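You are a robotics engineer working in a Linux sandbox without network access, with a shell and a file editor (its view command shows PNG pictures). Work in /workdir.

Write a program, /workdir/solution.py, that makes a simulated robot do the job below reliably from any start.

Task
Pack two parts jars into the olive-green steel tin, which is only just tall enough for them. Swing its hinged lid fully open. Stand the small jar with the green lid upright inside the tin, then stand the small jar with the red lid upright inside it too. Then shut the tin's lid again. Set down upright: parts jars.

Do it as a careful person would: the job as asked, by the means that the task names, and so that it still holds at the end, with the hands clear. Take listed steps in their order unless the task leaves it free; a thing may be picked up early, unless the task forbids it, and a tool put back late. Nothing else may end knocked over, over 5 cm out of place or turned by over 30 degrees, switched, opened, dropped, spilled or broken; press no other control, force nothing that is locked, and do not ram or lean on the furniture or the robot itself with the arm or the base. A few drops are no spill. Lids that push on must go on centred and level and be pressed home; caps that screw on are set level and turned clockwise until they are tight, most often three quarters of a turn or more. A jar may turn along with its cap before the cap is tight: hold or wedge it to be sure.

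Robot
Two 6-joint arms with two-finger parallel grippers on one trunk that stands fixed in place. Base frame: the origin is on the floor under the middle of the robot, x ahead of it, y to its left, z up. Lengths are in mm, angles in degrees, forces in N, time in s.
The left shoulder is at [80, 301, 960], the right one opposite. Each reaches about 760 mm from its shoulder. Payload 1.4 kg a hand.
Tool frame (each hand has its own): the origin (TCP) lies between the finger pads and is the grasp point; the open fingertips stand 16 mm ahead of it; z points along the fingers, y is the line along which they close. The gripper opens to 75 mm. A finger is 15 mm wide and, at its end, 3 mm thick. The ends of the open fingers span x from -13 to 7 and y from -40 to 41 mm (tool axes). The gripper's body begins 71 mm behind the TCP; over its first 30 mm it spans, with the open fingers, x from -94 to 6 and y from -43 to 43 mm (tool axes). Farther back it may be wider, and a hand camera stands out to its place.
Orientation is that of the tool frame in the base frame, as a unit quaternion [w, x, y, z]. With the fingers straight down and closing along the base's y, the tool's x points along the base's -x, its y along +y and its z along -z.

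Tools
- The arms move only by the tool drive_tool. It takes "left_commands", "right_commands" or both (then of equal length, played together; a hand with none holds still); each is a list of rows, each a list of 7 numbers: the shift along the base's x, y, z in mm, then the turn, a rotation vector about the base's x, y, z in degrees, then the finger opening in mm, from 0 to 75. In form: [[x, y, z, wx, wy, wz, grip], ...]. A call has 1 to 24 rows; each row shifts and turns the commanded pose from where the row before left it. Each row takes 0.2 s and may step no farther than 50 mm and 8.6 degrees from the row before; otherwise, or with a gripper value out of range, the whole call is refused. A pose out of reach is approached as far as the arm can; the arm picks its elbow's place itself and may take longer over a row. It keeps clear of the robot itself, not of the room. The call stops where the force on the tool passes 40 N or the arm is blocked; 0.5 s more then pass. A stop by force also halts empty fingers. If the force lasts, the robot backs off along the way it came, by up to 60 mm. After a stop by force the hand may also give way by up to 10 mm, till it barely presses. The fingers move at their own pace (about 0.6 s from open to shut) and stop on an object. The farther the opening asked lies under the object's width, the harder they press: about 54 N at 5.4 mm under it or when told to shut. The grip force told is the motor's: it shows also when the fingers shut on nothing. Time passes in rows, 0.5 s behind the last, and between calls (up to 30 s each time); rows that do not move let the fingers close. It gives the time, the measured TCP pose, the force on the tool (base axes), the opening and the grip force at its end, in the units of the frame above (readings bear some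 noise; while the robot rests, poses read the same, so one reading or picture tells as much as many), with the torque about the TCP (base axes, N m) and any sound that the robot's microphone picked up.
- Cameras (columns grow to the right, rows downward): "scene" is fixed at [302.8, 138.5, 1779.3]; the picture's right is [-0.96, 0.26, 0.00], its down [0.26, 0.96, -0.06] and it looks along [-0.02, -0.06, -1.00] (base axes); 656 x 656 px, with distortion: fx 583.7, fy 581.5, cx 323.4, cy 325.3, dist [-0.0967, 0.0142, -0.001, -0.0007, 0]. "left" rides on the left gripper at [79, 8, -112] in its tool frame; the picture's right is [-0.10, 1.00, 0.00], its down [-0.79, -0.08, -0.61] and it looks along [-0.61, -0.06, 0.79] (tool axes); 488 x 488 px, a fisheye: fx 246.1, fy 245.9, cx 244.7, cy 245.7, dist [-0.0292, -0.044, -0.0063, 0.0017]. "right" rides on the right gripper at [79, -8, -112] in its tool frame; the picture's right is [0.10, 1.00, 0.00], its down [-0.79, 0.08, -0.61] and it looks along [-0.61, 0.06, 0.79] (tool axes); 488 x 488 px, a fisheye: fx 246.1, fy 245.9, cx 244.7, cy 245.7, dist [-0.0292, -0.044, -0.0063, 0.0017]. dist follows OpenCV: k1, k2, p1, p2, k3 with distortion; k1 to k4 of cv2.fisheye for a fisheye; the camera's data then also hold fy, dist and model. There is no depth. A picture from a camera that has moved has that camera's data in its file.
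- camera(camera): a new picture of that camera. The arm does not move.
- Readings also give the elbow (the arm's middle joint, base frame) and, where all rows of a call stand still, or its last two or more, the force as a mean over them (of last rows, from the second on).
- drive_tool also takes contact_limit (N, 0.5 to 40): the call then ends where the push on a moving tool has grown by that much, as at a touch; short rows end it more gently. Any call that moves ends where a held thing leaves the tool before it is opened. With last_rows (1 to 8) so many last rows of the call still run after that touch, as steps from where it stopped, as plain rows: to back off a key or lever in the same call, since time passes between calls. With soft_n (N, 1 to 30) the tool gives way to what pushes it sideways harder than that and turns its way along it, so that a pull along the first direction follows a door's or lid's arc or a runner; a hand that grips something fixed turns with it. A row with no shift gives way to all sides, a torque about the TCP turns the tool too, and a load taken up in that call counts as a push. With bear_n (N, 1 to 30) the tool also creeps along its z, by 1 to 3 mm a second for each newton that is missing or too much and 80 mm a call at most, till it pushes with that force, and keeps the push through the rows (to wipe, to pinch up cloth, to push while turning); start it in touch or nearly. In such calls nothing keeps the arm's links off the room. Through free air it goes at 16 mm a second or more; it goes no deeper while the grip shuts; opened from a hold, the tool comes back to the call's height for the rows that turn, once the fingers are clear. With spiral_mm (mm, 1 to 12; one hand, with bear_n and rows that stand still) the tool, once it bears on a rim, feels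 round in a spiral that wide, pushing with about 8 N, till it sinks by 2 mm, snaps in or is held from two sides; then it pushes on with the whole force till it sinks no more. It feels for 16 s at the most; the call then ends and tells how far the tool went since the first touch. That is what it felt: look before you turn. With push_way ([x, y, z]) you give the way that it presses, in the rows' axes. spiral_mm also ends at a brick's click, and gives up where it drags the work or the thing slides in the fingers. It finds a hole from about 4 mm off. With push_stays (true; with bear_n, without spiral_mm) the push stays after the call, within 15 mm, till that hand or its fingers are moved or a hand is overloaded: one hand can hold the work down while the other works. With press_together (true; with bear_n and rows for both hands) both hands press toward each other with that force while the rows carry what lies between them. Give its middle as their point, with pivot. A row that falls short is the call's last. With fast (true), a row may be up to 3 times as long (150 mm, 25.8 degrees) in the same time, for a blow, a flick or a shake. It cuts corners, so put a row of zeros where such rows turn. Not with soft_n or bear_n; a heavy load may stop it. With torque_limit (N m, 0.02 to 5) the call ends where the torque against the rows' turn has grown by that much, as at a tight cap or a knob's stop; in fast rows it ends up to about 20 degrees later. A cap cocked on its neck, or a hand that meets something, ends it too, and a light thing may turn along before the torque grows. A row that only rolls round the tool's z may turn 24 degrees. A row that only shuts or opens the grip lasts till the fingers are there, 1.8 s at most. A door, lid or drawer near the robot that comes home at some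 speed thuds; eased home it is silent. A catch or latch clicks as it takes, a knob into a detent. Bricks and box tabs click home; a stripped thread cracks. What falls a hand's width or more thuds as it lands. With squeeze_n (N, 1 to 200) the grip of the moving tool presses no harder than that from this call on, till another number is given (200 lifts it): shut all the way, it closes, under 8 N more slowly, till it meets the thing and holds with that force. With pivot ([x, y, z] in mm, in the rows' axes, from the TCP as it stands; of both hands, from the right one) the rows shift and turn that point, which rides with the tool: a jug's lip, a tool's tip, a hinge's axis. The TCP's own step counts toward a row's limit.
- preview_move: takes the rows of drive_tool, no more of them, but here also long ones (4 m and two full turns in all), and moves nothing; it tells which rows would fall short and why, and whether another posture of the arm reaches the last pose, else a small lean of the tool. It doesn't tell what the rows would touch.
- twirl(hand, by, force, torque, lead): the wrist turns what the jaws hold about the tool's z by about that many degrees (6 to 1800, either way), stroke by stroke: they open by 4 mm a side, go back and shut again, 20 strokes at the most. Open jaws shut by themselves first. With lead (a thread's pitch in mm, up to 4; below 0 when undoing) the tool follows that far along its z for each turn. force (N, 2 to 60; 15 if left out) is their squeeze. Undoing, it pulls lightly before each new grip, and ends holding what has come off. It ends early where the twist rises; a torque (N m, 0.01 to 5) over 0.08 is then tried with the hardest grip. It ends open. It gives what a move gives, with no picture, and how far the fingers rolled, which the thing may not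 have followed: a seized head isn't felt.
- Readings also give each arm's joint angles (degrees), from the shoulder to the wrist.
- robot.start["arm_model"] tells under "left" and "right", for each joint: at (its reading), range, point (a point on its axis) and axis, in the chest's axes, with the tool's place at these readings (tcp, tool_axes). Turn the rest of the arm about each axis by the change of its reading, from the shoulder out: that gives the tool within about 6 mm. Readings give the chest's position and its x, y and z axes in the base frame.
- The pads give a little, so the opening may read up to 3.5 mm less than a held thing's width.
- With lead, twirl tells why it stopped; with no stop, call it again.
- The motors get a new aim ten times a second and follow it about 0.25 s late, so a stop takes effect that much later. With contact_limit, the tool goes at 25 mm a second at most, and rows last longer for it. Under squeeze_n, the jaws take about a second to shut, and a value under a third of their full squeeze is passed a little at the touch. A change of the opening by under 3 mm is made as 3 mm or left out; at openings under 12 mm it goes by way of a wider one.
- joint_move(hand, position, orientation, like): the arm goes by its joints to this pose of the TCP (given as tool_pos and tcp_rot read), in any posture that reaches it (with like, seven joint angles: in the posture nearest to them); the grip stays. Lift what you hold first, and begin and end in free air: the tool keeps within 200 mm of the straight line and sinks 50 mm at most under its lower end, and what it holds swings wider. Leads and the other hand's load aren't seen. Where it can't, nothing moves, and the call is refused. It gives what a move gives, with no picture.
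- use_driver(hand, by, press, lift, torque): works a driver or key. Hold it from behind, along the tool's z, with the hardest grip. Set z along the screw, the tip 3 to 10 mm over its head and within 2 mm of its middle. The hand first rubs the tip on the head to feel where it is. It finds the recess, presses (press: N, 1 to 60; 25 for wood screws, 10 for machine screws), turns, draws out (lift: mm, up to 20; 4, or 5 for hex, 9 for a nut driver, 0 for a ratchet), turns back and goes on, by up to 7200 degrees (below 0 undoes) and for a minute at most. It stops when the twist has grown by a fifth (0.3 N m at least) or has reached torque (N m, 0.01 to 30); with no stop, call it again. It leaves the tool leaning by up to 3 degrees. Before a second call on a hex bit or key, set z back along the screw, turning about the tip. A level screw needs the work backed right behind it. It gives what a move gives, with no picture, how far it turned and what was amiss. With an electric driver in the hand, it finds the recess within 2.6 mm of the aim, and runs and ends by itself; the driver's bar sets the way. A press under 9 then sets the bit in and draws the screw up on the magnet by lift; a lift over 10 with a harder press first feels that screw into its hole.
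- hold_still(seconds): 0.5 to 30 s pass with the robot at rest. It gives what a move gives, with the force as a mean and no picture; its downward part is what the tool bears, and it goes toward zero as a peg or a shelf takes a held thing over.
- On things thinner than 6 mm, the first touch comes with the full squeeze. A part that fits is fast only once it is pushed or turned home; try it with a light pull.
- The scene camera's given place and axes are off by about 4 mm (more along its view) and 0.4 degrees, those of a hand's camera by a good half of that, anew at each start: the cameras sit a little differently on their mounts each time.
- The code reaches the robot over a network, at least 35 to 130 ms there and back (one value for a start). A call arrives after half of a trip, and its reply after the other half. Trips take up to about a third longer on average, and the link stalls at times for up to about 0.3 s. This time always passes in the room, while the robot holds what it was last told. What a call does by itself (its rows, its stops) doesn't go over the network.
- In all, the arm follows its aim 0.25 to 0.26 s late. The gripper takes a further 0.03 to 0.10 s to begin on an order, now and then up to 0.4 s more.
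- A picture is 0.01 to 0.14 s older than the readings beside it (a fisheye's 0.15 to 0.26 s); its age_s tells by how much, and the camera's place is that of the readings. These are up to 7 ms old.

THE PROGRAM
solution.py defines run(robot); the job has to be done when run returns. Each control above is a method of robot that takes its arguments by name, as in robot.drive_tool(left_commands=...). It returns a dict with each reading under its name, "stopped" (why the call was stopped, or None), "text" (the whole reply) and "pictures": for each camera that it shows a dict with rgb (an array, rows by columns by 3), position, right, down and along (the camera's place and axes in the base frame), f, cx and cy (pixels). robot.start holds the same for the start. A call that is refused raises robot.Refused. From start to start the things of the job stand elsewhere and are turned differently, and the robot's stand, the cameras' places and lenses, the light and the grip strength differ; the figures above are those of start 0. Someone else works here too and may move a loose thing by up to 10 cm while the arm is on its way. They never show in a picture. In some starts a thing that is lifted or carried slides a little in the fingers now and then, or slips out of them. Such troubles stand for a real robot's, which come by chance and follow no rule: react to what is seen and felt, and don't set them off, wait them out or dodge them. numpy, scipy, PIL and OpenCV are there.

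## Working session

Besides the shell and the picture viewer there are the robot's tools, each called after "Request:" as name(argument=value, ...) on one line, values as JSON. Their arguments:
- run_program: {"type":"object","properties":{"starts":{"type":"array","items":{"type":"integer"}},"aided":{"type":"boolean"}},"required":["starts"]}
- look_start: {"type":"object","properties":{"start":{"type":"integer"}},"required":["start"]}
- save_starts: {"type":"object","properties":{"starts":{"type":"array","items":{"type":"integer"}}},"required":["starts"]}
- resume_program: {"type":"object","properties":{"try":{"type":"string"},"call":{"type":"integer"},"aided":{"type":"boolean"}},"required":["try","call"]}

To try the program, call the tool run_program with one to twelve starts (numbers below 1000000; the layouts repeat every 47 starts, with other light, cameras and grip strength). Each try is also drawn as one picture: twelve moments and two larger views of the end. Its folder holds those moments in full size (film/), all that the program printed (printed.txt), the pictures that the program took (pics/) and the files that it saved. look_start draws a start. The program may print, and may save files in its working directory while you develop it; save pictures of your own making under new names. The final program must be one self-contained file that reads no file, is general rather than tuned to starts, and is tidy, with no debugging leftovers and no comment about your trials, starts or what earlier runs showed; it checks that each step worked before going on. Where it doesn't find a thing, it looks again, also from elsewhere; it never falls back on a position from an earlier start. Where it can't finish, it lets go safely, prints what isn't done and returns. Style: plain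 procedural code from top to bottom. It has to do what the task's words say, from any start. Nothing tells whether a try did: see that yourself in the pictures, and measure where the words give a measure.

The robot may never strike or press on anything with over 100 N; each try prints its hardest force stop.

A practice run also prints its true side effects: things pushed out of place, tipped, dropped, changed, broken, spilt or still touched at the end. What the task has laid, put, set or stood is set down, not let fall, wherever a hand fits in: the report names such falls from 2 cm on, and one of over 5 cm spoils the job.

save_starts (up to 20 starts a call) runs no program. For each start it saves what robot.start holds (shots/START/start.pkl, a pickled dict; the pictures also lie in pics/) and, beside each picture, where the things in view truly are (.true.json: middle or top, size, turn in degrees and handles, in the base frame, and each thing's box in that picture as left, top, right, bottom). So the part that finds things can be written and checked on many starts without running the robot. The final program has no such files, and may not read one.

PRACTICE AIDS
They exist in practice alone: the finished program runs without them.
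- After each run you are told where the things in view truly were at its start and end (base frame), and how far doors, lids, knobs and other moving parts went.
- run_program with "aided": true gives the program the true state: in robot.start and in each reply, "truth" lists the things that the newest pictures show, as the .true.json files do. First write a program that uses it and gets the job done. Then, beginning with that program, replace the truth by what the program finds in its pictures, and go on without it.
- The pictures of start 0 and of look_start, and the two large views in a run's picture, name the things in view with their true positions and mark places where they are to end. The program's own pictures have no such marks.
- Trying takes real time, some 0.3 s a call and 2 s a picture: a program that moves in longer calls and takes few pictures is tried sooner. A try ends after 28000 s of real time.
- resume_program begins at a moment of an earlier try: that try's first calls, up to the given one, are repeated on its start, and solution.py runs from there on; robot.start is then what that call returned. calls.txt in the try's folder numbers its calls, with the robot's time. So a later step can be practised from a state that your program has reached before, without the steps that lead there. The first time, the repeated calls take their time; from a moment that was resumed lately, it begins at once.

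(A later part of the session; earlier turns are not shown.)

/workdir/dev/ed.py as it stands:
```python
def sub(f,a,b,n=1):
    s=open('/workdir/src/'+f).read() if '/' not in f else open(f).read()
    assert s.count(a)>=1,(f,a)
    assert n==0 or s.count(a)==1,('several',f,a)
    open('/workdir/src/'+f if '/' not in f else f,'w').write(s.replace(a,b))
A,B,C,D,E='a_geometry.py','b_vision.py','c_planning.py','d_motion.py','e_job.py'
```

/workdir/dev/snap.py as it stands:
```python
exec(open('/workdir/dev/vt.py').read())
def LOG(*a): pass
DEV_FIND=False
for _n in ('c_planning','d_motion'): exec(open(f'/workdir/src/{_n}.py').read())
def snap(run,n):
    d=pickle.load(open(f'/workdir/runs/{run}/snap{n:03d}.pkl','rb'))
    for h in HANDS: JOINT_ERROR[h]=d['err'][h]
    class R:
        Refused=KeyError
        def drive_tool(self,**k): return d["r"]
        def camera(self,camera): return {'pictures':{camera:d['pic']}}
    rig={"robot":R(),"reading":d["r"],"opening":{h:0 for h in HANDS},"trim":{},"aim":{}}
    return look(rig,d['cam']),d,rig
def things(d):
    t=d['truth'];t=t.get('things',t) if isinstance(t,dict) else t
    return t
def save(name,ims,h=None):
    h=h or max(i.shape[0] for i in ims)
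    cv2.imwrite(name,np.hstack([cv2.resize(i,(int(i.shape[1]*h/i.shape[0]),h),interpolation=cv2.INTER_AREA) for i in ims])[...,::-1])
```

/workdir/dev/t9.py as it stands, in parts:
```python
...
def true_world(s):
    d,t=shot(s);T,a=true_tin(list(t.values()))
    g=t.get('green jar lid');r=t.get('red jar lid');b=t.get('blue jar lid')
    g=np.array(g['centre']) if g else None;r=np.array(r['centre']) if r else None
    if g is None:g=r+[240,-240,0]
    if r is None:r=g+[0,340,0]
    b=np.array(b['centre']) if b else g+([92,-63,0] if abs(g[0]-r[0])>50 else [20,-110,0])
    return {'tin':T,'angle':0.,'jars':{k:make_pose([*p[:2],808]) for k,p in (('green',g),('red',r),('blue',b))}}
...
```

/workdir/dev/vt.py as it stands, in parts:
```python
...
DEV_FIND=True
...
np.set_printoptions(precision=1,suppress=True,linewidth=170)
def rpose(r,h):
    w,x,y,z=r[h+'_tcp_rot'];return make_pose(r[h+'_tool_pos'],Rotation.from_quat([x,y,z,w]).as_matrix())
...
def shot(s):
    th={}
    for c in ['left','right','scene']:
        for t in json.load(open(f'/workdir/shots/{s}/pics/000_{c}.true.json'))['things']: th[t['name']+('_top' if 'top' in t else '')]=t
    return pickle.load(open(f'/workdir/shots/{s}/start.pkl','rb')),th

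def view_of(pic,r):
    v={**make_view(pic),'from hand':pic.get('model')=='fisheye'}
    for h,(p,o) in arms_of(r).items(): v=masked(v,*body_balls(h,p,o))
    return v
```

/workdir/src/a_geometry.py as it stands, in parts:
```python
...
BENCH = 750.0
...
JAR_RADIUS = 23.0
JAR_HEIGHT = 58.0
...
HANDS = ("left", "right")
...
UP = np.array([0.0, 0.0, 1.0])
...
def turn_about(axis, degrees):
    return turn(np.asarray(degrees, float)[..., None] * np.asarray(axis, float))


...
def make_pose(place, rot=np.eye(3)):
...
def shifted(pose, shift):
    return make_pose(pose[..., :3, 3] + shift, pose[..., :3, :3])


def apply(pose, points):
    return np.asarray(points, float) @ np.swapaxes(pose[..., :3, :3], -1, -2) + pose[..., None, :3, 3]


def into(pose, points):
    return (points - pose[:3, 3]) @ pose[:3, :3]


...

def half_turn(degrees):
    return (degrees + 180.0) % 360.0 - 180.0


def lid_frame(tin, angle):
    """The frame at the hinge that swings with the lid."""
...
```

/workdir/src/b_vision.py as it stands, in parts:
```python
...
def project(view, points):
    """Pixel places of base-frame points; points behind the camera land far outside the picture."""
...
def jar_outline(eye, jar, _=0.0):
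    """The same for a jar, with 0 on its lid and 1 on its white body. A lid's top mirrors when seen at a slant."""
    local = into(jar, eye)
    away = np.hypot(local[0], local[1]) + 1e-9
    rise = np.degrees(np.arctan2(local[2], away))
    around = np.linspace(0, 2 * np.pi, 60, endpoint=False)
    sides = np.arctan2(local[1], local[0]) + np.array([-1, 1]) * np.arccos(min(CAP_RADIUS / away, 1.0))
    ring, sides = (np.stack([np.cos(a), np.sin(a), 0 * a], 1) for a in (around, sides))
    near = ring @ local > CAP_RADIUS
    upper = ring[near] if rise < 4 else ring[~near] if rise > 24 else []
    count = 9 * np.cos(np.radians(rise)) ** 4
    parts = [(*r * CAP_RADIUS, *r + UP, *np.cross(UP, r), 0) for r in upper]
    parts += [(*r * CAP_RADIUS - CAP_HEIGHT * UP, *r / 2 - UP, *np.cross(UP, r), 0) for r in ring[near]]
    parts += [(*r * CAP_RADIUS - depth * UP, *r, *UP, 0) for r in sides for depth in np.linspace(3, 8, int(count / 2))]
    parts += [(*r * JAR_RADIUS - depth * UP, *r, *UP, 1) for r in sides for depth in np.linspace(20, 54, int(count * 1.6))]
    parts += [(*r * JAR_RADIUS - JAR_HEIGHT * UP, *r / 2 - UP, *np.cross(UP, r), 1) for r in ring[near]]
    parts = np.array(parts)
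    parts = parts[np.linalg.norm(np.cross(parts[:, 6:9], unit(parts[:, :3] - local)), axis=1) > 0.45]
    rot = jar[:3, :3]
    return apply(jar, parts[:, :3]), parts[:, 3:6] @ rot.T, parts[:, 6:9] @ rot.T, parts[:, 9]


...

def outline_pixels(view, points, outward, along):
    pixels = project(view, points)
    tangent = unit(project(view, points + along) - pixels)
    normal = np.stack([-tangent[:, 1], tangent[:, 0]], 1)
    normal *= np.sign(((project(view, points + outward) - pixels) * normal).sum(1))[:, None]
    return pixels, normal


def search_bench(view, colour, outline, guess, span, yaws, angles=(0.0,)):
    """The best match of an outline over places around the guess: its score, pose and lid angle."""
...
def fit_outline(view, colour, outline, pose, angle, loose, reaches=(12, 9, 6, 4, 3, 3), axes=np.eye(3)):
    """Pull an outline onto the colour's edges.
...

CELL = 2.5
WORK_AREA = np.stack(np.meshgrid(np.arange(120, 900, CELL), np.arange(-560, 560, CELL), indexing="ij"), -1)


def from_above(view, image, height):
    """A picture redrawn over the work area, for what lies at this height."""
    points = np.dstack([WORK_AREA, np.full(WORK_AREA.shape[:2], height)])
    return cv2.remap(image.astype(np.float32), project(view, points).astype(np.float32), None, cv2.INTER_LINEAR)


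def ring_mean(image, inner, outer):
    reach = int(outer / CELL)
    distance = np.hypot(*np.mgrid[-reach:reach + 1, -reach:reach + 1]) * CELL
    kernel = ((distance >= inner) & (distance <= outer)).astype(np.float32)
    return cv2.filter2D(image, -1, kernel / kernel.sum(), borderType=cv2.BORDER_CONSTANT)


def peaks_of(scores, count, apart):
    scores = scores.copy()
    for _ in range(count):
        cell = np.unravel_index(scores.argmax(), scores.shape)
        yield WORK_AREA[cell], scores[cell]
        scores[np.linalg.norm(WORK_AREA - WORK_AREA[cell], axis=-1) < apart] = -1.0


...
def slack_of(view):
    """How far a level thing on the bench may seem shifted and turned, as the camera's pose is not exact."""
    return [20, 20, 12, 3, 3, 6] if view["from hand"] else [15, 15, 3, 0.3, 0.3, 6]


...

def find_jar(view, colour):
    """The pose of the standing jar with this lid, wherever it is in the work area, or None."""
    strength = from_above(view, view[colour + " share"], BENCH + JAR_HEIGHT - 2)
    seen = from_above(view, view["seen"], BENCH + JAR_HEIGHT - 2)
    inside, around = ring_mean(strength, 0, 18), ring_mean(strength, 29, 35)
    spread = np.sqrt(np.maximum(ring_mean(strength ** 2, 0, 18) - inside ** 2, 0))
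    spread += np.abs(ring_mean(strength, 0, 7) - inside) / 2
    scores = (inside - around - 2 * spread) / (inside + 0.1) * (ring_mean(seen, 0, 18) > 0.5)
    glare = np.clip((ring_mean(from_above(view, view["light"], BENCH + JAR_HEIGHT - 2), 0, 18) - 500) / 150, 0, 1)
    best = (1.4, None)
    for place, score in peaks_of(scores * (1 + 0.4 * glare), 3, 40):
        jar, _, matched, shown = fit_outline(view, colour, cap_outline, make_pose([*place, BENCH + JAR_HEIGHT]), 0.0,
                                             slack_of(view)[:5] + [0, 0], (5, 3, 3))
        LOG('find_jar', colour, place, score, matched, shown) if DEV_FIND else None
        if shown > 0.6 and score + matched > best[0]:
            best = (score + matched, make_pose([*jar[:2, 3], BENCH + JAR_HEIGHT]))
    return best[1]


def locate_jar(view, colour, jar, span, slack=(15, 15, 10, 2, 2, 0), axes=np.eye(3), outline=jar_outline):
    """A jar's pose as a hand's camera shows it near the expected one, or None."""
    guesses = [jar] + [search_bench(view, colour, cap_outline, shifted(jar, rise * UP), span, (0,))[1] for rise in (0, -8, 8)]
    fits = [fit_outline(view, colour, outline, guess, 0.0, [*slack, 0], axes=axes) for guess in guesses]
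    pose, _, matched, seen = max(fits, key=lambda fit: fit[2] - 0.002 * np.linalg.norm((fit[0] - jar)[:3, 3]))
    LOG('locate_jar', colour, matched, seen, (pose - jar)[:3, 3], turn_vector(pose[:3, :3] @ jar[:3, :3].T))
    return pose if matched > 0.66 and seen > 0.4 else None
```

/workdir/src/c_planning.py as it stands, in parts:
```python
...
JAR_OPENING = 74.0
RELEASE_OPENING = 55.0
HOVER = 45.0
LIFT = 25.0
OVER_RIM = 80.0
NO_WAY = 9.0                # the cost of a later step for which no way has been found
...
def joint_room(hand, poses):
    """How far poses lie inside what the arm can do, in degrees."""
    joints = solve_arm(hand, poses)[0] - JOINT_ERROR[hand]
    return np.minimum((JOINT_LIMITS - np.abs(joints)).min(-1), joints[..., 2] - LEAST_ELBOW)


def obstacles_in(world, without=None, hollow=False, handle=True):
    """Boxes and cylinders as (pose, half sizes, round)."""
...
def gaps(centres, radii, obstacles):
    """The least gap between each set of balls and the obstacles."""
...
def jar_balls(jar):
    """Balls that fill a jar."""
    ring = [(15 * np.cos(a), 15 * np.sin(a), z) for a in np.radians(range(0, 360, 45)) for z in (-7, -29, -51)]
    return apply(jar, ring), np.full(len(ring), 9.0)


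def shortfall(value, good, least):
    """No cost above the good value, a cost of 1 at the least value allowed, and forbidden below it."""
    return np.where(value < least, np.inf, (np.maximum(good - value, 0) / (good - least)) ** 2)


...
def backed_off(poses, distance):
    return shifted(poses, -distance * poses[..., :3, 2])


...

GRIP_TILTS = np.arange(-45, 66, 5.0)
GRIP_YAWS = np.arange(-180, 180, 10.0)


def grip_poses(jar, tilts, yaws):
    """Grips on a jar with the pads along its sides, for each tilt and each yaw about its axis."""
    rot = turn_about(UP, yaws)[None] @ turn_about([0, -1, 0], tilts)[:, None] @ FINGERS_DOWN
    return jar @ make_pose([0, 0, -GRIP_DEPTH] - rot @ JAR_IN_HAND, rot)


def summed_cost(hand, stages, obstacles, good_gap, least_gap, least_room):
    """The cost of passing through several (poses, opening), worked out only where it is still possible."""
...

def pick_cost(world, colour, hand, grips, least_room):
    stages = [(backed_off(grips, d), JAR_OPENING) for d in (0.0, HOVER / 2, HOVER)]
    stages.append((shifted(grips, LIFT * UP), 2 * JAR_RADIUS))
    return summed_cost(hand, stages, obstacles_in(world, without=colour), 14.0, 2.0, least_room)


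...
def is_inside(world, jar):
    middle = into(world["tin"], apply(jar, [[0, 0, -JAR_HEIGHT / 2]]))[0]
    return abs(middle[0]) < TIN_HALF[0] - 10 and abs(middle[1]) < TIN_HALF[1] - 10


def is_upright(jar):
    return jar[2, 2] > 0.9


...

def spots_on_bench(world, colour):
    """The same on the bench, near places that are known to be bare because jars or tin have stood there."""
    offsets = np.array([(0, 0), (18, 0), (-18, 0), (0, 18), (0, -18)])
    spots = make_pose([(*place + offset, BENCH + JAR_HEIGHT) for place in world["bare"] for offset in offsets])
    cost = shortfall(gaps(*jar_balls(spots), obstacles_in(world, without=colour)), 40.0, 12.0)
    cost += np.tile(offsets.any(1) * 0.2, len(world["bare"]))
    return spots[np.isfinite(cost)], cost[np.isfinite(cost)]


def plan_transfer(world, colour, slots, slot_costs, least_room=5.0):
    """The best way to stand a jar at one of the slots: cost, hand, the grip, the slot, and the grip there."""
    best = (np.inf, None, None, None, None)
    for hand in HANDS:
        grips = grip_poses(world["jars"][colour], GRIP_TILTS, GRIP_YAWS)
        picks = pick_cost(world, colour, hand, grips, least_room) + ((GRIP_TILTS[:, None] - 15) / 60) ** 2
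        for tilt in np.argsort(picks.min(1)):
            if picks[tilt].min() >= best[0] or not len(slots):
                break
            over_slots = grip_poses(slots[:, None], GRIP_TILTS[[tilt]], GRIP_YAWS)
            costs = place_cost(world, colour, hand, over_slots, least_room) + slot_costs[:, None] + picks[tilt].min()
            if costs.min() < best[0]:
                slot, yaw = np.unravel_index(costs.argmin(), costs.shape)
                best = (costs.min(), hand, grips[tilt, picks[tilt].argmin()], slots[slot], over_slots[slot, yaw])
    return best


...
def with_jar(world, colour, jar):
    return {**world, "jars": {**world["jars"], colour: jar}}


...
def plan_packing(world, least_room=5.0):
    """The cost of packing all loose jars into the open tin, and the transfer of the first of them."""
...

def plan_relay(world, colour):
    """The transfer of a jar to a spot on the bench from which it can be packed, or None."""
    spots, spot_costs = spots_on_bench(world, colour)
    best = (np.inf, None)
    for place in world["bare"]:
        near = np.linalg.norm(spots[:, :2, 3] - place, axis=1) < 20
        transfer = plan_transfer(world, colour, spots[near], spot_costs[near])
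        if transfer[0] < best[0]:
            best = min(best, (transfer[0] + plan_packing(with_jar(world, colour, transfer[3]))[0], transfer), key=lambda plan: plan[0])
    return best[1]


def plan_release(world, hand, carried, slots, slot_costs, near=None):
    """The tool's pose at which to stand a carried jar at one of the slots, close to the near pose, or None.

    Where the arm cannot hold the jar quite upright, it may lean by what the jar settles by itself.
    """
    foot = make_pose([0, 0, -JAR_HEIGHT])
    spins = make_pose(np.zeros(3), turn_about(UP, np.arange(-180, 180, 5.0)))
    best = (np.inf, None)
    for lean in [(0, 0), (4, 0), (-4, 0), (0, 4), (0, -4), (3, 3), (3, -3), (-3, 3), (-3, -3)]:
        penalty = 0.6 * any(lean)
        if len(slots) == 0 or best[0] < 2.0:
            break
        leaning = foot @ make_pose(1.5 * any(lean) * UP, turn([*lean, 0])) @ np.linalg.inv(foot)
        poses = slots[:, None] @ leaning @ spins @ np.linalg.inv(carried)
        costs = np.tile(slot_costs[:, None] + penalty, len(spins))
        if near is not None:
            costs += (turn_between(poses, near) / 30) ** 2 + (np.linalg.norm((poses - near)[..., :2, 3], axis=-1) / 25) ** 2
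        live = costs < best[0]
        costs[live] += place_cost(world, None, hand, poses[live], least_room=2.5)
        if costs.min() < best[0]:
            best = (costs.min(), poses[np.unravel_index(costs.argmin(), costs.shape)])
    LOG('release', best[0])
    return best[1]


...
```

View /workdir/pics/a.png

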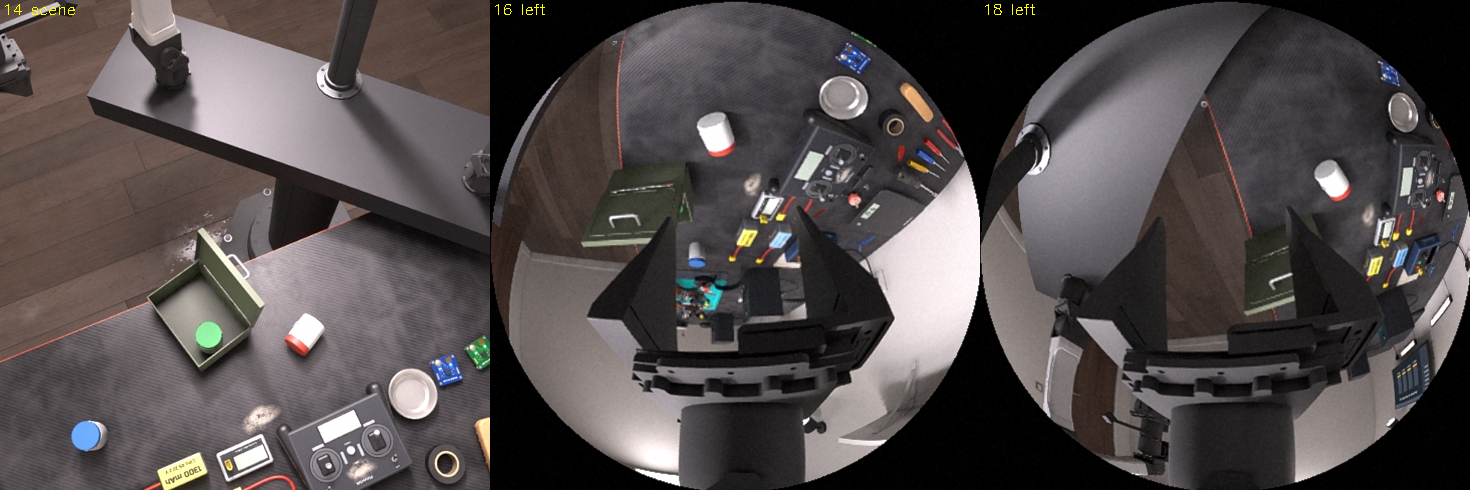

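```bash
cd /workdir; python3 - <<'E'
exec(open('/workdir/dev/ed.py').read())
sub(A,'''def half_turn(degrees):
    return (degrees + 180.0) % 360.0 - 180.0


''','''def lying_jar(middle, yaw):
    """The pose of a jar that lies on the bench over this place, with its lid toward this yaw."""
    on_side = make_pose([*middle, BENCH + JAR_RADIUS], turn_about(UP, yaw) @ turn_about([0, 1, 0], 90))
    return on_side @ make_pose(JAR_HEIGHT / 2 * UP)


''')
sub('dev/vt.py',"def rpose(r,h):","half_turn=lambda d:(d+180.)%360-180\ndef rpose(r,h):")
sub(B,'''    parts += [(*r * JAR_RADIUS - JAR_HEIGHT * UP, *r / 2 - UP, *np.cross(UP, r), 1) for r in ring[near]]
''','''    parts += [(*r * JAR_RADIUS - JAR_HEIGHT * UP, *r / 2 - UP, *np.cross(UP, r), 1) for r in lower]
''')
sub(B,'''    count = 9 * np.cos''','''    lower = ring[near] if local[2] > -JAR_HEIGHT else ring[~near]
    count = 9 * np.cos''')
sub(B,'''def outline_pixels(''','''def body_outline(eye, jar, _=0.0):
    points, outward, along, on_body = jar_outline(eye, jar)
    return [values[on_body == 1] for values in (points, outward, along, 1 - on_body)]


def outline_pixels(''')
sub(B,'''def locate_jar(view, colour, jar, span, slack=(15, 15, 10, 2, 2, 0),''','''def find_lying_jar(view, colour):
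    """The pose of the jar with this lid where it has fallen on its side, or None."""
    strength = from_above(view, view[colour + " share"] * view["seen"], BENCH + 1.7 * JAR_RADIUS)
    slack = slack_of(view)[:5] + [20, 0]
    best = (1.5, None)
    for place, _ in peaks_of(ring_mean(strength, 0, 12) - ring_mean(strength, 29, 35), 5, 40):
        for yaw in range(0, 360, 45):
            jar = lying_jar(place - 24 * turn_about(UP, yaw)[:2, 0], yaw)
            jar = search_bench(view, colour, cap_outline, jar, 15, (-15, 0, 15))[1]
            jar, _, matched, shown = fit_outline(view, colour, jar_outline, jar, 0.0, slack, (6, 4, 3, 3))
            if matched > 0.7 and shown > 0.6:
                matched += fit_outline(view, "white", body_outline, jar, 0.0, [1.0] * 7, (3,))[2]
                LOG('find_lying', colour, jar[:3, 3], yaw, matched, shown) if DEV_FIND else None
                if matched > best[0]:
                    best = (matched, lying_jar(apply(jar, [-JAR_HEIGHT / 2 * UP])[0, :2], np.degrees(np.arctan2(jar[1, 2], jar[0, 2]))))
    return best[1]


def locate_jar(view, colour, jar, span, slack=(15, 15, 10, 2, 2, 8),''')
E
cat > dev/t32.py <<'E'
exec(open('/workdir/dev/snap.py').read())
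LOG=lambda *a:print('   ',*a);DEV_FIND=True
for n in (14,15,16,17,18,19,20):
    v,d,rig=snap('023_start209540',n)
    t=time.time();j=find_lying_jar(v,'red');print(n,d['cam'],None if j is None else (j[:3,3],j[:3,2]),round(time.time()-t,2))
E
python3 dev/t32.py
```

```text
    find_lying red [448.3  89.8 773.4] 0 1.9655172413793105 1.0
    find_lying red [448.2  89.8 773.4] 315 1.9655172413793105 1.0
    find_lying red [760.  -43.6 773. ] 45 1.2040816326530612 0.6464646464646465
14 scene (array([448.3,  89.8, 773. ]), array([ 1. , -0.3,  0. ])) 0.9
    find_lying red [448.2  89.7 773.4] 0 2.0 1.0
    find_lying red [448.2  89.7 773.3] 315 1.9310344827586206 1.0
    find_lying red [760.3 -43.2 773. ] 45 1.2040816326530612 0.6464646464646465
15 scene (array([448.2,  89.7, 773. ]), array([ 1. , -0.3,  0. ])) 0.88
    find_lying red [596.2 488.4 777.3] 0 0.7192982456140351 0.7373737373737373
    find_lying red [595.6 494.1 777. ] 90 0.9824489795918367 1.0
    find_lying red [591.6 493.5 777.4] 135 1.3541666666666667 1.0
    find_lying red [589.3 492.  778.4] 180 1.4 1.0
    find_lying red [597.9 485.9 779.1] 315 0.9375 0.7052631578947368
    find_lying red [450.7  86.2 773.6] 0 1.8666666666666667 1.0
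    find_lying red [450.7  86.  773.6] 315 1.8666666666666667 1.0
    find_lying red [602.5 493.1 774. ] 0 1.0 0.7040816326530612
    find_lying red [604.8 501.8 770.2] 90 1.202494497432135 1.0
    find_lying red [597.4 497.5 773.1] 135 1.4081632653061225 1.0
    find_lying red [597.1 497.3 772.8] 180 1.4285714285714286 1.0
    find_lying red [611.4 491.4 771.2] 270 0.84 0.7474747474747475
    find_lying red [606.5 489.2 773.5] 315 0.72 0.7474747474747475
16 left (array([450.7,  86.2, 773. ]), array([ 1. , -0.3,  0. ])) 0.94
    find_lying red [698.2 275.1 768.6] 45 0.8526785714285714 1.0
    find_lying red [443.9 103.3 774. ] 0 2.0 1.0
    find_lying red [437.7 102.1 775.4] 90 1.1666666666666667 1.0
    find_lying red [432.2 102.6 776.7] 135 1.3333333333333333 1.0
    find_lying red [432.4 103.7 775.5] 180 1.2448979591836735 1.0
    find_lying red [443.  101.5 775.3] 315 2.0 1.0
    find_lying red [601.5 391.5 770.9] 45 1.0834260289210234 1.0
    find_lying red [600.6 391.3 770.8] 90 1.1517857142857144 1.0
17 right (array([443.9, 103.3, 773. ]), array([ 1. , -0.3,  0. ])) 0.92
    find_lying red [444.7  87.3 774.4] 0 1.8333333333333335 1.0
    find_lying red [447.1  89.6 772.6] 45 1.7833333333333332 1.0
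    find_lying red [444.7  87.  774.3] 315 1.8333333333333335 1.0
18 left (array([444.7,  87.3, 773. ]), array([ 1. , -0.3,  0. ])) 0.91
    find_lying red [686.6 282.8 777. ] 0 1.6505882352941177 0.6629213483146067
    find_lying red [690.6 287.5 776.3] 45 1.4285714285714286 0.6179775280898876
    find_lying red [438.8 111.2 774.3] 0 0.9807692307692307 0.6288659793814433
    find_lying red [433.9 127.4 772.9] 45 0.8071895424836601 0.6739130434782609
    find_lying red [430.3 115.1 772.7] 135 1.0 1.0
    find_lying red [430.  116.2 772.7] 180 0.9881500987491771 1.0
    find_lying red [438.4 109.8 774.7] 315 1.0 0.6185567010309279
19 right (array([686.6, 282.8, 773. ]), array([0.8, 0.5, 0. ])) 0.91
    find_lying red [615.1 516.7 768.4] 90 0.9833333333333333 0.7402597402597403
    find_lying red [602.8 508.  770. ] 135 1.18125 0.7307692307692307
    find_lying red [602.  508.1 771.4] 180 1.184475806451613 0.775
    find_lying red [599.8 503.4 777.3] 135 0.8566666666666667 0.8504672897196262
    find_lying red [594.  503.5 776.5] 180 1.1709677419354838 0.75
    find_lying red [580.8 549.7 775. ] 0 0.8518518518518519 1.0
    find_lying red [583.1 552.8 774.7] 90 1.023926812104152 1.0
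    find_lying red [568.9 544.9 772.1] 135 1.1398809523809523 1.0
    find_lying red [573.7 553.8 771.9] 180 1.056122448979592 1.0
    find_lying red [580.7 545.4 772. ] 315 0.8622222222222222 1.0
20 left None 0.9
```

```bash
cd /workdir; cat > dev/t33.py <<'E'
# false positives of find_jar / find_lying_jar in hand + scene views
exec(open('/workdir/dev/snap.py').read())
from multiprocessing import Pool
def work(s):
    global LOG,DEV_FIND
    out=[]
    r,th=shot(s)
    for cam in ('scene','left','right'):
        v=view_of(r['pictures'][cam],r)
        for c in ('green','red'):
            t=th.get(c+' jar lid'); t=None if t is None else np.array(t['centre'])
            j=find_jar(v,c)
            if j is not None and t is not None:
                e=np.linalg.norm(j[:2,3]-t[:2]);
                if cam!='scene':
                    b=fit_outline(v,'white',body_outline,j,0.0,[8,8,8,1,1,0,0],(4,3))
                    out.append(('STAND',s,cam,c,round(e),round(np.linalg.norm(j[:3,3]-v['position'])),round(b[2],2),round(b[3],2)))
            rec=[];LOG=lambda *a:rec.append(a) if a[0]=='find_lying' else None;DEV_FIND=True
            find_lying_jar(v,c)
            if rec:
                m=max(rec,key=lambda a:a[4])
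                if m[4]>1.5: out.append(('LYING',s,cam,c,round(m[4],2),round(m[5],2),m[2].round(),None if t is None else round(np.linalg.norm(m[2][:2]-t[:2])),round(np.linalg.norm(m[2]-v['position'])),j is not None))
    return out
with Pool(2) as p: R=sum(p.map(work,range(40)),[])
S=[r for r in R if r[0]=='STAND']
print(len(S),'standing finds; wrong:');[print(r) for r in S if r[4]>45]
print('right: err',np.percentile([r[4] for r in S if r[4]<=45],[50,90,100]),'dist',np.percentile([r[5] for r in S if r[4]<=45],[50,90,100]),'body',np.percentile([r[6] for r in S if r[4]<=45],[0,10,50]).round(2)*100)
[print(r) for r in R if r[0]=='LYING']
v,d,rig=snap('021_start170329',34);LOG=print;DEV_FIND=True;j=find_jar(v,'green');print(j[:3,3],np.linalg.norm(j[:3,3]-v['position']),fit_outline(v,'white',body_outline,j,0.0,[8,8,8,1,1,0,0],(4,3))[2:])
E
time python3 dev/t33.py
```

```text
111 standing finds; wrong:
('STAND', 17, 'left', 'green', 46, 482, np.float64(0.86), np.float64(1.0))
('STAND', 39, 'right', 'green', 47, 573, np.float64(0.84), np.float64(1.0))
right: err [12.  26.2 45. ] dist [434. 529. 794.] body [ 0. 69. 83.]
('LYING', 3, 'left', 'red', np.float64(1.57), np.float64(0.68), array([623., 496., 773.]), 432, 637, True)
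('LYING', 3, 'right', 'green', np.float64(1.64), np.float64(1.0), array([ 639., -106.,  776.]), 19, 545, True)
('LYING', 4, 'scene', 'green', np.float64(1.79), np.float64(0.67), array([456., 221., 773.]), 425, 1016, True)
('LYING', 6, 'left', 'green', np.float64(1.55), np.float64(1.0), array([518., -73., 774.]), 29, 568, True)
('LYING', 7, 'right', 'red', np.float64(1.56), np.float64(1.0), array([623., 495., 783.]), 401, 808, True)
('LYING', 8, 'left', 'red', np.float64(1.51), np.float64(1.0), array([497., 551., 775.]), 531, 651, True)
('LYING', 9, 'left', 'green', np.float64(1.75), np.float64(0.8), array([ 588., -112.,  771.]), None, 601, True)
('LYING', 10, 'right', 'green', np.float64(1.65), np.float64(0.64), array([699., -42., 775.]), None, 629, False)
('LYING', 14, 'right', 'green', np.float64(1.9), np.float64(0.71), array([848., 446., 774.]), 593, 973, True)
('LYING', 15, 'right', 'red', np.float64(1.59), np.float64(1.0), array([641., 571., 781.]), 496, 844, True)
('LYING', 17, 'left', 'green', np.float64(1.53), np.float64(1.0), array([463., -45., 765.]), 28, 527, True)
('LYING', 29, 'left', 'green', np.float64(1.68), np.float64(1.0), array([ 544., -223.,  773.]), 45, 861, True)
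('LYING', 31, 'right', 'red', np.float64(1.68), np.float64(1.0), array([585., 264., 771.]), 362, 784, True)
('LYING', 32, 'right', 'red', np.float64(1.56), np.float64(0.75), array([675., 569., 779.]), 570, 862, True)
('LYING', 36, 'left', 'green', np.float64(1.61), np.float64(1.0), array([ 869., -520.,  763.]), 660, 1105, True)
('LYING', 38, 'right', 'red', np.float64(1.65), np.float64(0.99), array([710., 578., 788.]), 551, 904, True)
('LYING', 39, 'right', 'red', np.float64(1.6), np.float64(1.0), array([667., 421., 773.]), 468, 827, True)
find_jar green [877.5   5. ] 0.76247305 0.9032258064516129 1.0
find_jar green [642.5 -92.5] 0.65801764 1.0 1.0
find_jar green [367.5 360. ] 0.49873456 0.6333333333333333 1.0
[882.7   6.1 808. ] 746.6037411272395 (np.float64(0.26), np.float64(1.0))
real	2m2.511s
user	4m0.336s
sys	0m0.517s
```

```bash
cd /workdir; python3 - <<'E'
exec(open('/workdir/dev/ed.py').read())
sub(B,"    best = (1.5, None)\n","    best = (1.77, None)\n")
sub(B,"            if matched > 0.7 and shown > 0.6:\n","            if matched > 0.77 and shown > 0.8:\n")
sub(B,'''    return cv2.remap(image.astype(np.float32), project(view, points).astype(np.float32), None, cv2.INTER_LINEAR)
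''','''    redrawn = cv2.remap(image.astype(np.float32), project(view, points).astype(np.float32), None, cv2.INTER_LINEAR)
    return redrawn * (np.linalg.norm(points - view["position"], axis=-1) < HAND_SIGHT) if view["from hand"] else redrawn
''')
sub(B,'''CELL = 2.5
''','''CELL = 2.5
HAND_SIGHT = 660.0          # farther off, things are too small in a hand's camera
''')
sub(B,'''def find_jar(view, colour):''','''def find_standing_jar(view, colour):''')
sub(B,'''def locate_jar(''','''def find_jar(view, colour):
    jar = find_standing_jar(view, colour)
    return find_lying_jar(view, colour) if jar is None and colour != "blue" else jar


def locate_jar(''')

# planning
sub(C,'''GRIP_TILTS = np.arange(-45, 66, 5.0)
''','''GRIP_TILTS = np.arange(-45, 66, 5.0)
LYING_TILTS = np.arange(-120, 121, 5.0)
''')
sub(C,'''def pick_cost(world, colour, hand, grips, least_room):
    stages = [(backed_off(grips, d), JAR_OPENING) for d in (0.0, HOVER / 2, HOVER)]
    stages.append((shifted(grips, LIFT * UP), 2 * JAR_RADIUS))
    return summed_cost(hand, stages, obstacles_in(world, without=colour), 14.0, 2.0, least_room)
''','''def pick_manner(world, colour):
    """How wide the fingers open for a jar, how high it is lifted, and the good and the least gap around the hand."""
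    return (RELEASE_OPENING + 3, OVER_RIM, 9.0, 0.0) if is_inside(world, world["jars"][colour]) else (JAR_OPENING, LIFT, 14.0, 2.0)


def pick_cost(world, colour, hand, grips, least_room):
    opening, lift, good_gap, least_gap = pick_manner(world, colour)
    stages = [(backed_off(grips, d), opening) for d in (0.0, HOVER / 2, HOVER)]
    stages.append((shifted(grips, lift * UP), 2 * JAR_RADIUS))
    return summed_cost(hand, stages, obstacles_in(world, without=colour, hollow=lift == OVER_RIM), good_gap, least_gap, least_room)
''')
sub(C,'''def spots_on_bench(world, colour):
    """The same on the bench, near places that are known to be bare because jars or tin have stood there."""
    offsets = np.array([(0, 0), (18, 0), (-18, 0), (0, 18), (0, -18)])
    spots = make_pose([(*place + offset, BENCH + JAR_HEIGHT) for place in world["bare"] for offset in offsets])
    cost = shortfall(gaps(*jar_balls(spots), obstacles_in(world, without=colour)), 40.0, 12.0)
    cost += np.tile(offsets.any(1) * 0.2, len(world["bare"]))
    return spots[np.isfinite(cost)], cost[np.isfinite(cost)]
''','''def spots_on_bench(world, colour, places, lying_yaws=None):
    """The same on the bench, near places that are known to be bare: standing, or lying at the given yaws."""
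    offsets = np.array([(0, 0), (18, 0), (-18, 0), (0, 18), (0, -18)])
    middles = [place + offset for place in places for offset in offsets]
    spots = make_pose([(*middle, BENCH + JAR_HEIGHT) for middle in middles])
    if lying_yaws is not None:
        spots = np.array([lying_jar(middle, yaw) for yaw in lying_yaws for middle in middles])
    cost = shortfall(gaps(*jar_balls(spots), obstacles_in(world, without=colour)), 40.0, 12.0)
    cost += np.resize(offsets.any(1) * 0.2, len(spots))
    return spots[np.isfinite(cost)], cost[np.isfinite(cost)]
''')
sub(C,'''    best = (np.inf, None, None, None, None)
    for hand in HANDS:
        grips = grip_poses(world["jars"][colour], GRIP_TILTS, GRIP_YAWS)
        picks = pick_cost(world, colour, hand, grips, least_room) + ((GRIP_TILTS[:, None] - 15) / 60) ** 2
''','''    best = (np.inf, None, None, None, None)
    tilts = GRIP_TILTS if is_upright(world["jars"][colour]) else LYING_TILTS
    for hand in HANDS:
        grips = grip_poses(world["jars"][colour], tilts, GRIP_YAWS)
        awkward = (tilts[:, None] - 15) / 60 if tilts is GRIP_TILTS else 3 * grips[..., 2, 1]
        picks = pick_cost(world, colour, hand, grips, least_room) + awkward ** 2
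''')
sub(C,"grip_poses(slots[:, None], GRIP_TILTS[[tilt]], GRIP_YAWS)","grip_poses(slots[:, None], tilts[[tilt]], GRIP_YAWS)")
s=open('/workdir/src/'+C).read()
a=s.index('def plan_relay');b=s.index('def plan_release')
s=s[:a]+'''def plan_relay(world, colour):
    """The cost and the transfer of a jar to a spot on the bench from which it can be packed, or where at least it stands."""
    best = (np.inf, None)
    for place in world["bare"]:
        transfer = plan_transfer(world, colour, *spots_on_bench(world, colour, [place]))
        if transfer[0] < best[0]:
            later = plan_packing(with_jar(world, colour, transfer[3]))[0]
            later = later if is_upright(world["jars"][colour]) else min(later, NO_WAY) / 3
            best = min(best, (transfer[0] + later, transfer), key=lambda plan: plan[0])
    return best


def plan_turning(world, colour):
    """The same for a fallen jar that first has to be laid elsewhere, so that it can be stood up from there."""
    best = (np.inf, None)
    for place in world["bare"]:
        for yaw in range(0, 360, 45):
            transfer = plan_transfer(world, colour, *spots_on_bench(world, colour, [place], [yaw]))
            if transfer[0] + 2.0 < best[0]:
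                later = plan_relay(with_jar(world, colour, transfer[3]), colour)[0]
                best = min(best, (transfer[0] + later, transfer), key=lambda plan: plan[0])
    return best


'''+s[b:]
open('/workdir/src/'+C,'w').write(s)
E
cat dev/t9.py | head -30; cat dev/t28.py
```

```text
exec(open('dev/vt.py').read());exec(open('src/c_planning.py').read())
def true_world(s):
    d,t=shot(s);T,a=true_tin(list(t.values()))
    g=t.get('green jar lid');r=t.get('red jar lid');b=t.get('blue jar lid')
    g=np.array(g['centre']) if g else None;r=np.array(r['centre']) if r else None
    if g is None:g=r+[240,-240,0]
    if r is None:r=g+[0,340,0]
    b=np.array(b['centre']) if b else g+([92,-63,0] if abs(g[0]-r[0])>50 else [20,-110,0])
    return {'tin':T,'angle':0.,'jars':{k:make_pose([*p[:2],808]) for k,p in (('green',g),('red',r),('blue',b))}}
def lt(tin,P):
    R=tin[:3,:3].T@P[:3,:3];y=R[:,1]*np.sign(R[1,1]) if abs(R[1,1])>1e-3 else R[:,1];return round(np.degrees(np.arctan2(-y[2],y[1]))),round(np.degrees(np.arcsin(-R[0,2]*np.sign(R[0,0]))))
if __name__=='__main__':
  q=np.array([20,30,80,40,25,-50.]);print(solve_arm('left',tool_pose('left',q))[0])
  for s in range(40):
    w=true_world(s);t0=time.time();c,h,arc=plan_swing(w,100.);t1=time.time()
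    pc,side=plan_packing(w);t2=time.time();w['angle']=100.
    g=plan_transfer(w,'green',(side,))
    if g[1]: w['jars']['green']=w['tin']@g[3]
    r=plan_transfer(w,'red')
    f=lambda g:(f'{g[0]:.1f}',g[1],g[1] and (round(np.degrees(np.arcsin(-g[2][2,0]))),g[3][:2,3].tolist(),round(yaw_of(np.linalg.inv(w["tin"])@g[4]))))
    print(s,f'{c:.1f}',h,h and (lt(w['tin'],arc[0]),lt(w['tin'],arc[-1])),f'| {pc:.1f}',*f(g),*f(r),f'{t1-t0:.1f} {t2-t1:.1f}')
exec(open('dev/t9.py').read().split("if __name__")[0])
def LOG(*a):
    global last;last=a
for s in range(int(sys.argv[1]),40,2):
    w=true_world(s);w['packed']=[];w['bare']=[];t0=time.time();c=job_cost(w)
    T=plan_tin_place(w);print(s,f'{c:.1f}' if T is w['tin'] else f"{c:.1f} -> {last[1]:.1f} {(T-w['tin'])[:2,3].round()} {round(half_turn(yaw_of(T)-yaw_of(w['tin'])))} {time.time()-t0:.0f}s",flush=True)
```

```bash
cd /workdir; cat > dev/t34.py <<'E'
# feasibility of standing up a fallen jar
exec(open('dev/t9.py').read().split("if __name__")[0])
from multiprocessing import Pool
def work(k):
    rnd=np.random.default_rng(k);s=int(rnd.choice([0,3,4,8,9,10,11,12,13,14,15,17,18,19,20,22,23,24,26,29,30]))
    w=true_world(s);w['angle']=100.;w['packed']=[];w['bare']=[w['tin'][:2,3],w['jars']['green'][:2,3],w['jars']['red'][:2,3]]
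    c=str(rnd.choice(['green','red']));inside=k%3==0
    if c=='red':
        w['jars']['green']=w['tin']@make_pose([rnd.choice([-40,40]),0,60]);w['packed']=['green']
    for _ in range(500):
        if inside:
            p=apply(w['tin'],[[rnd.uniform(-50,50),rnd.uniform(-30,30),0]])[0,:2]
        else: p=w['jars'][c][:2,3]+(w['tin']-w['jars'][c])[:2,3]*rnd.uniform(0,1)+rnd.normal(0,35,2)
        j=shifted(lying_jar(p,rnd.uniform(0,360)),2*UP*inside)
        if gaps(*jar_balls(j),obstacles_in(w,without=c,hollow=inside))>-1: break
    w=with_jar(w,c,j);t=time.time()
    r=plan_packing(w);how='pack'
    if r[1] is None: r=plan_packing(w,2.5);how='pack2'
    if r[1] is None: r=plan_relay(w,c);how='relay'
    if r[1] is None: r=plan_turning(w,c);how='turn'
    if r[1] is None: how='NONE'
    tilt=lambda g,j:round(np.degrees(np.arctan2(-(j[:3,2]@g[:3,0]),-(j[:3,2]@g[:3,2]))))
    return (s,c,'in' if inside else 'out',p.round(),round(np.degrees(np.arctan2(j[1,2],j[0,2]))),how,round(float(r[0]),1),r[1] and (r[1][1],round(float(r[1][0]),1),tilt(r[1][2],j),round(np.degrees(np.arcsin(r[1][2][2,1])))),round(time.time()-t))
with Pool(2) as p:
    for r in p.imap(work,range(45)): print(*r,flush=True)
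E
time python3 dev/t34.py
```

```text
24 red in [414.  30.] -171 NONE inf None 0
14 red out [344. 138.] 152 relay 1.8 ('left', 1.8, -45, 0) 0
24 green out [ 525. -133.] -144 relay 1.4 ('right', 1.2, -50, 0) 1
24 green in [425.  31.] -150 NONE inf None 1
22 red out [357.  45.] -21 turn 1.4 ('left', 0.4, 90, 0) 2
20 red out [381. 103.] 0 NONE inf None 0
14 red in [460. -95.] -5 NONE inf None 0
29 red out [351.  45.] 168 relay 1.8 ('right', 1.7, 60, 0) 0
22 green out [595. -82.] 67 NONE inf None 0
13 red in [476. 114.] -4 NONE inf None 0
23 red out [301.  -5.] -116 turn 3.2 ('left', 2.0, -100, 0) 2
4 green out [ 572. -119.] 53 NONE inf None 0
18 green in [439.  32.] -119 NONE inf None 1
26 red out [319.  39.] -80 NONE inf None 0
8 red out [345. -26.] -163 pack 2.4 ('left', 2.4, 60, 0) 0
29 red in [520.  29.] 124 NONE inf None 0
17 red out [297. 247.] 8 NONE inf None 0
22 red out [413. -28.] 139 pack 1.1 ('right', 1.1, 55, 0) 0
26 green in [398. -10.] 30 NONE inf None 0
18 green out [583.   3.] 156 NONE inf None 0
26 green out [ 520. -108.] 147 turn 1.6 ('right', 0.4, -85, 0) 2
11 red in [414. -86.] 71 NONE inf None 1
23 green out [ 219. -323.] 165 NONE inf None 1
0 red out [177. 274.] -53 NONE inf None 1
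13 green in [460. 122.] -178 NONE inf None 0
15 green out [502. -92.] 1 turn 2.3 ('right', 1.1, 120, 0) 1
26 green out [ 541. -100.] -67 NONE inf None 0
0 red in [400. 128.] 11 NONE inf None 0
19 red out [316. 132.] 26 pack 1.2 ('left', 1.2, 55, 0) 0
29 green out [518. -62.] 47 NONE inf None 0
4 green in [535. -12.] 118 NONE inf None 0
17 red out [265. 227.] 109 pack 1.7 ('left', 1.7, 55, 0) 0
26 green out [ 487. -210.] -141 relay 1.1 ('right', 1.0, -50, 0) 1
26 green in [403. -23.] -88 NONE inf None 1
3 green out [ 559. -122.] 140 NONE inf None 1
4 green out [ 509. -193.] -34 turn 1.8 ('right', 0.6, 95, 0) 1
13 green in [433. 116.] -167 NONE inf None 1
8 red out [351.  79.] 162 relay 1.4 ('right', 1.3, 60, 0) 1
10 green out [663. -21.] -24 NONE inf None 0
30 red in [468. -49.] 82 NONE inf None 1
17 red out [220. 187.] 15 NONE inf None 0
19 red out [315.  93.] 126 relay 1.0 ('left', 1.0, -50, 0) 0
3 red in [426. -56.] 133 NONE inf None 1
15 red out [239. 262.] -153 NONE inf None 1
20 green out [577. -49.] 58 NONE inf None 0
real	0m14.616s
user	0m27.407s
sys	0m1.283s
```

```bash
cd /workdir; python3 - <<'E'
s=open('dev/t34.py').read()
s=s.replace("    tilt=lambda","""    if how=='NONE':
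        G=grip_poses(j,LYING_TILTS,GRIP_YAWS)
        pc=[round(float(pick_cost(w,c,h,G,5.).min()),1) for h in HANDS]
        jr=[int((joint_room(h,G[:,[0,18]])>5).sum()) for h in HANDS]
        return (s,c,'in' if inside else 'out',p.round(),round(np.degrees(np.arctan2(j[1,2],j[0,2]))),'NONE pick',pc,'reach',jr,'gap',round(float(gaps(*jar_balls(j),obstacles_in(w,without=c,hollow=inside)))),'tinframe',into(w['tin'],np.array([*p,750.]))[:2].round())
    tilt=lambda""").replace("range(45)","[k for k in range(60) if k%3]")
open('dev/t35.py','w').write(s)
E
python3 dev/t35.py | grep NONE
```

```text
20 red out [381. 103.] 0 NONE pick [inf, inf] reach [11, 4] gap 23 tinframe [-134.   -2.]
22 green out [595. -82.] 67 NONE pick [inf, inf] reach [0, 0] gap 11 tinframe [-24. 101.]
4 green out [ 572. -119.] 53 NONE pick [inf, inf] reach [0, 2] gap 25 tinframe [124. -38.]
26 red out [319.  39.] -80 NONE pick [inf, inf] reach [12, 22] gap 2 tinframe [112.   9.]
17 red out [297. 247.] 8 NONE pick [inf, inf] reach [16, 0] gap 25 tinframe [ -72. -115.]
18 green out [583.   3.] 156 NONE pick [inf, inf] reach [12, 10] gap 22 tinframe [-127.   79.]
23 green out [ 219. -323.] 165 NONE pick [inf, 0.8] reach [0, 10] gap 63 tinframe [-77. 186.]
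0 red out [177. 274.] -53 NONE pick [inf, inf] reach [19, 12] gap 57 tinframe [ 224. -141.]
26 green out [ 541. -100.] -67 NONE pick [inf, inf] reach [0, 0] gap 32 tinframe [-142.  -55.]
29 green out [518. -62.] 47 NONE pick [inf, inf] reach [0, 4] gap -1 tinframe [-99.  77.]
3 green out [ 559. -122.] 140 NONE pick [inf, 0.3] reach [12, 29] gap 62 tinframe [  -5. -148.]
10 green out [663. -21.] -24 NONE pick [inf, inf] reach [0, 0] gap 45 tinframe [149.  72.]
17 red out [220. 187.] 15 NONE pick [inf, inf] reach [22, 4] gap 64 tinframe [  16. -156.]
15 red out [239. 262.] -153 NONE pick [0.5, inf] reach [22, 12] gap 69 tinframe [-169.   79.]
20 green out [577. -49.] 58 NONE pick [inf, inf] reach [0, 0] gap 14 tinframe [114. -12.]
15 red out [248. 229.] 117 NONE pick [inf, inf] reach [33, 0] gap 33 tinframe [-144.   55.]
23 red out [223. -15.] -127 NONE pick [inf, inf] reach [22, 18] gap 20 tinframe [120. -51.]
30 red out [451.  47.] -49 NONE pick [inf, inf] reach [6, 0] gap 16 tinframe [126. -30.]
22 green out [585. -74.] 38 NONE pick [inf, inf] reach [0, 1] gap 5 tinframe [-18.  90.]
```

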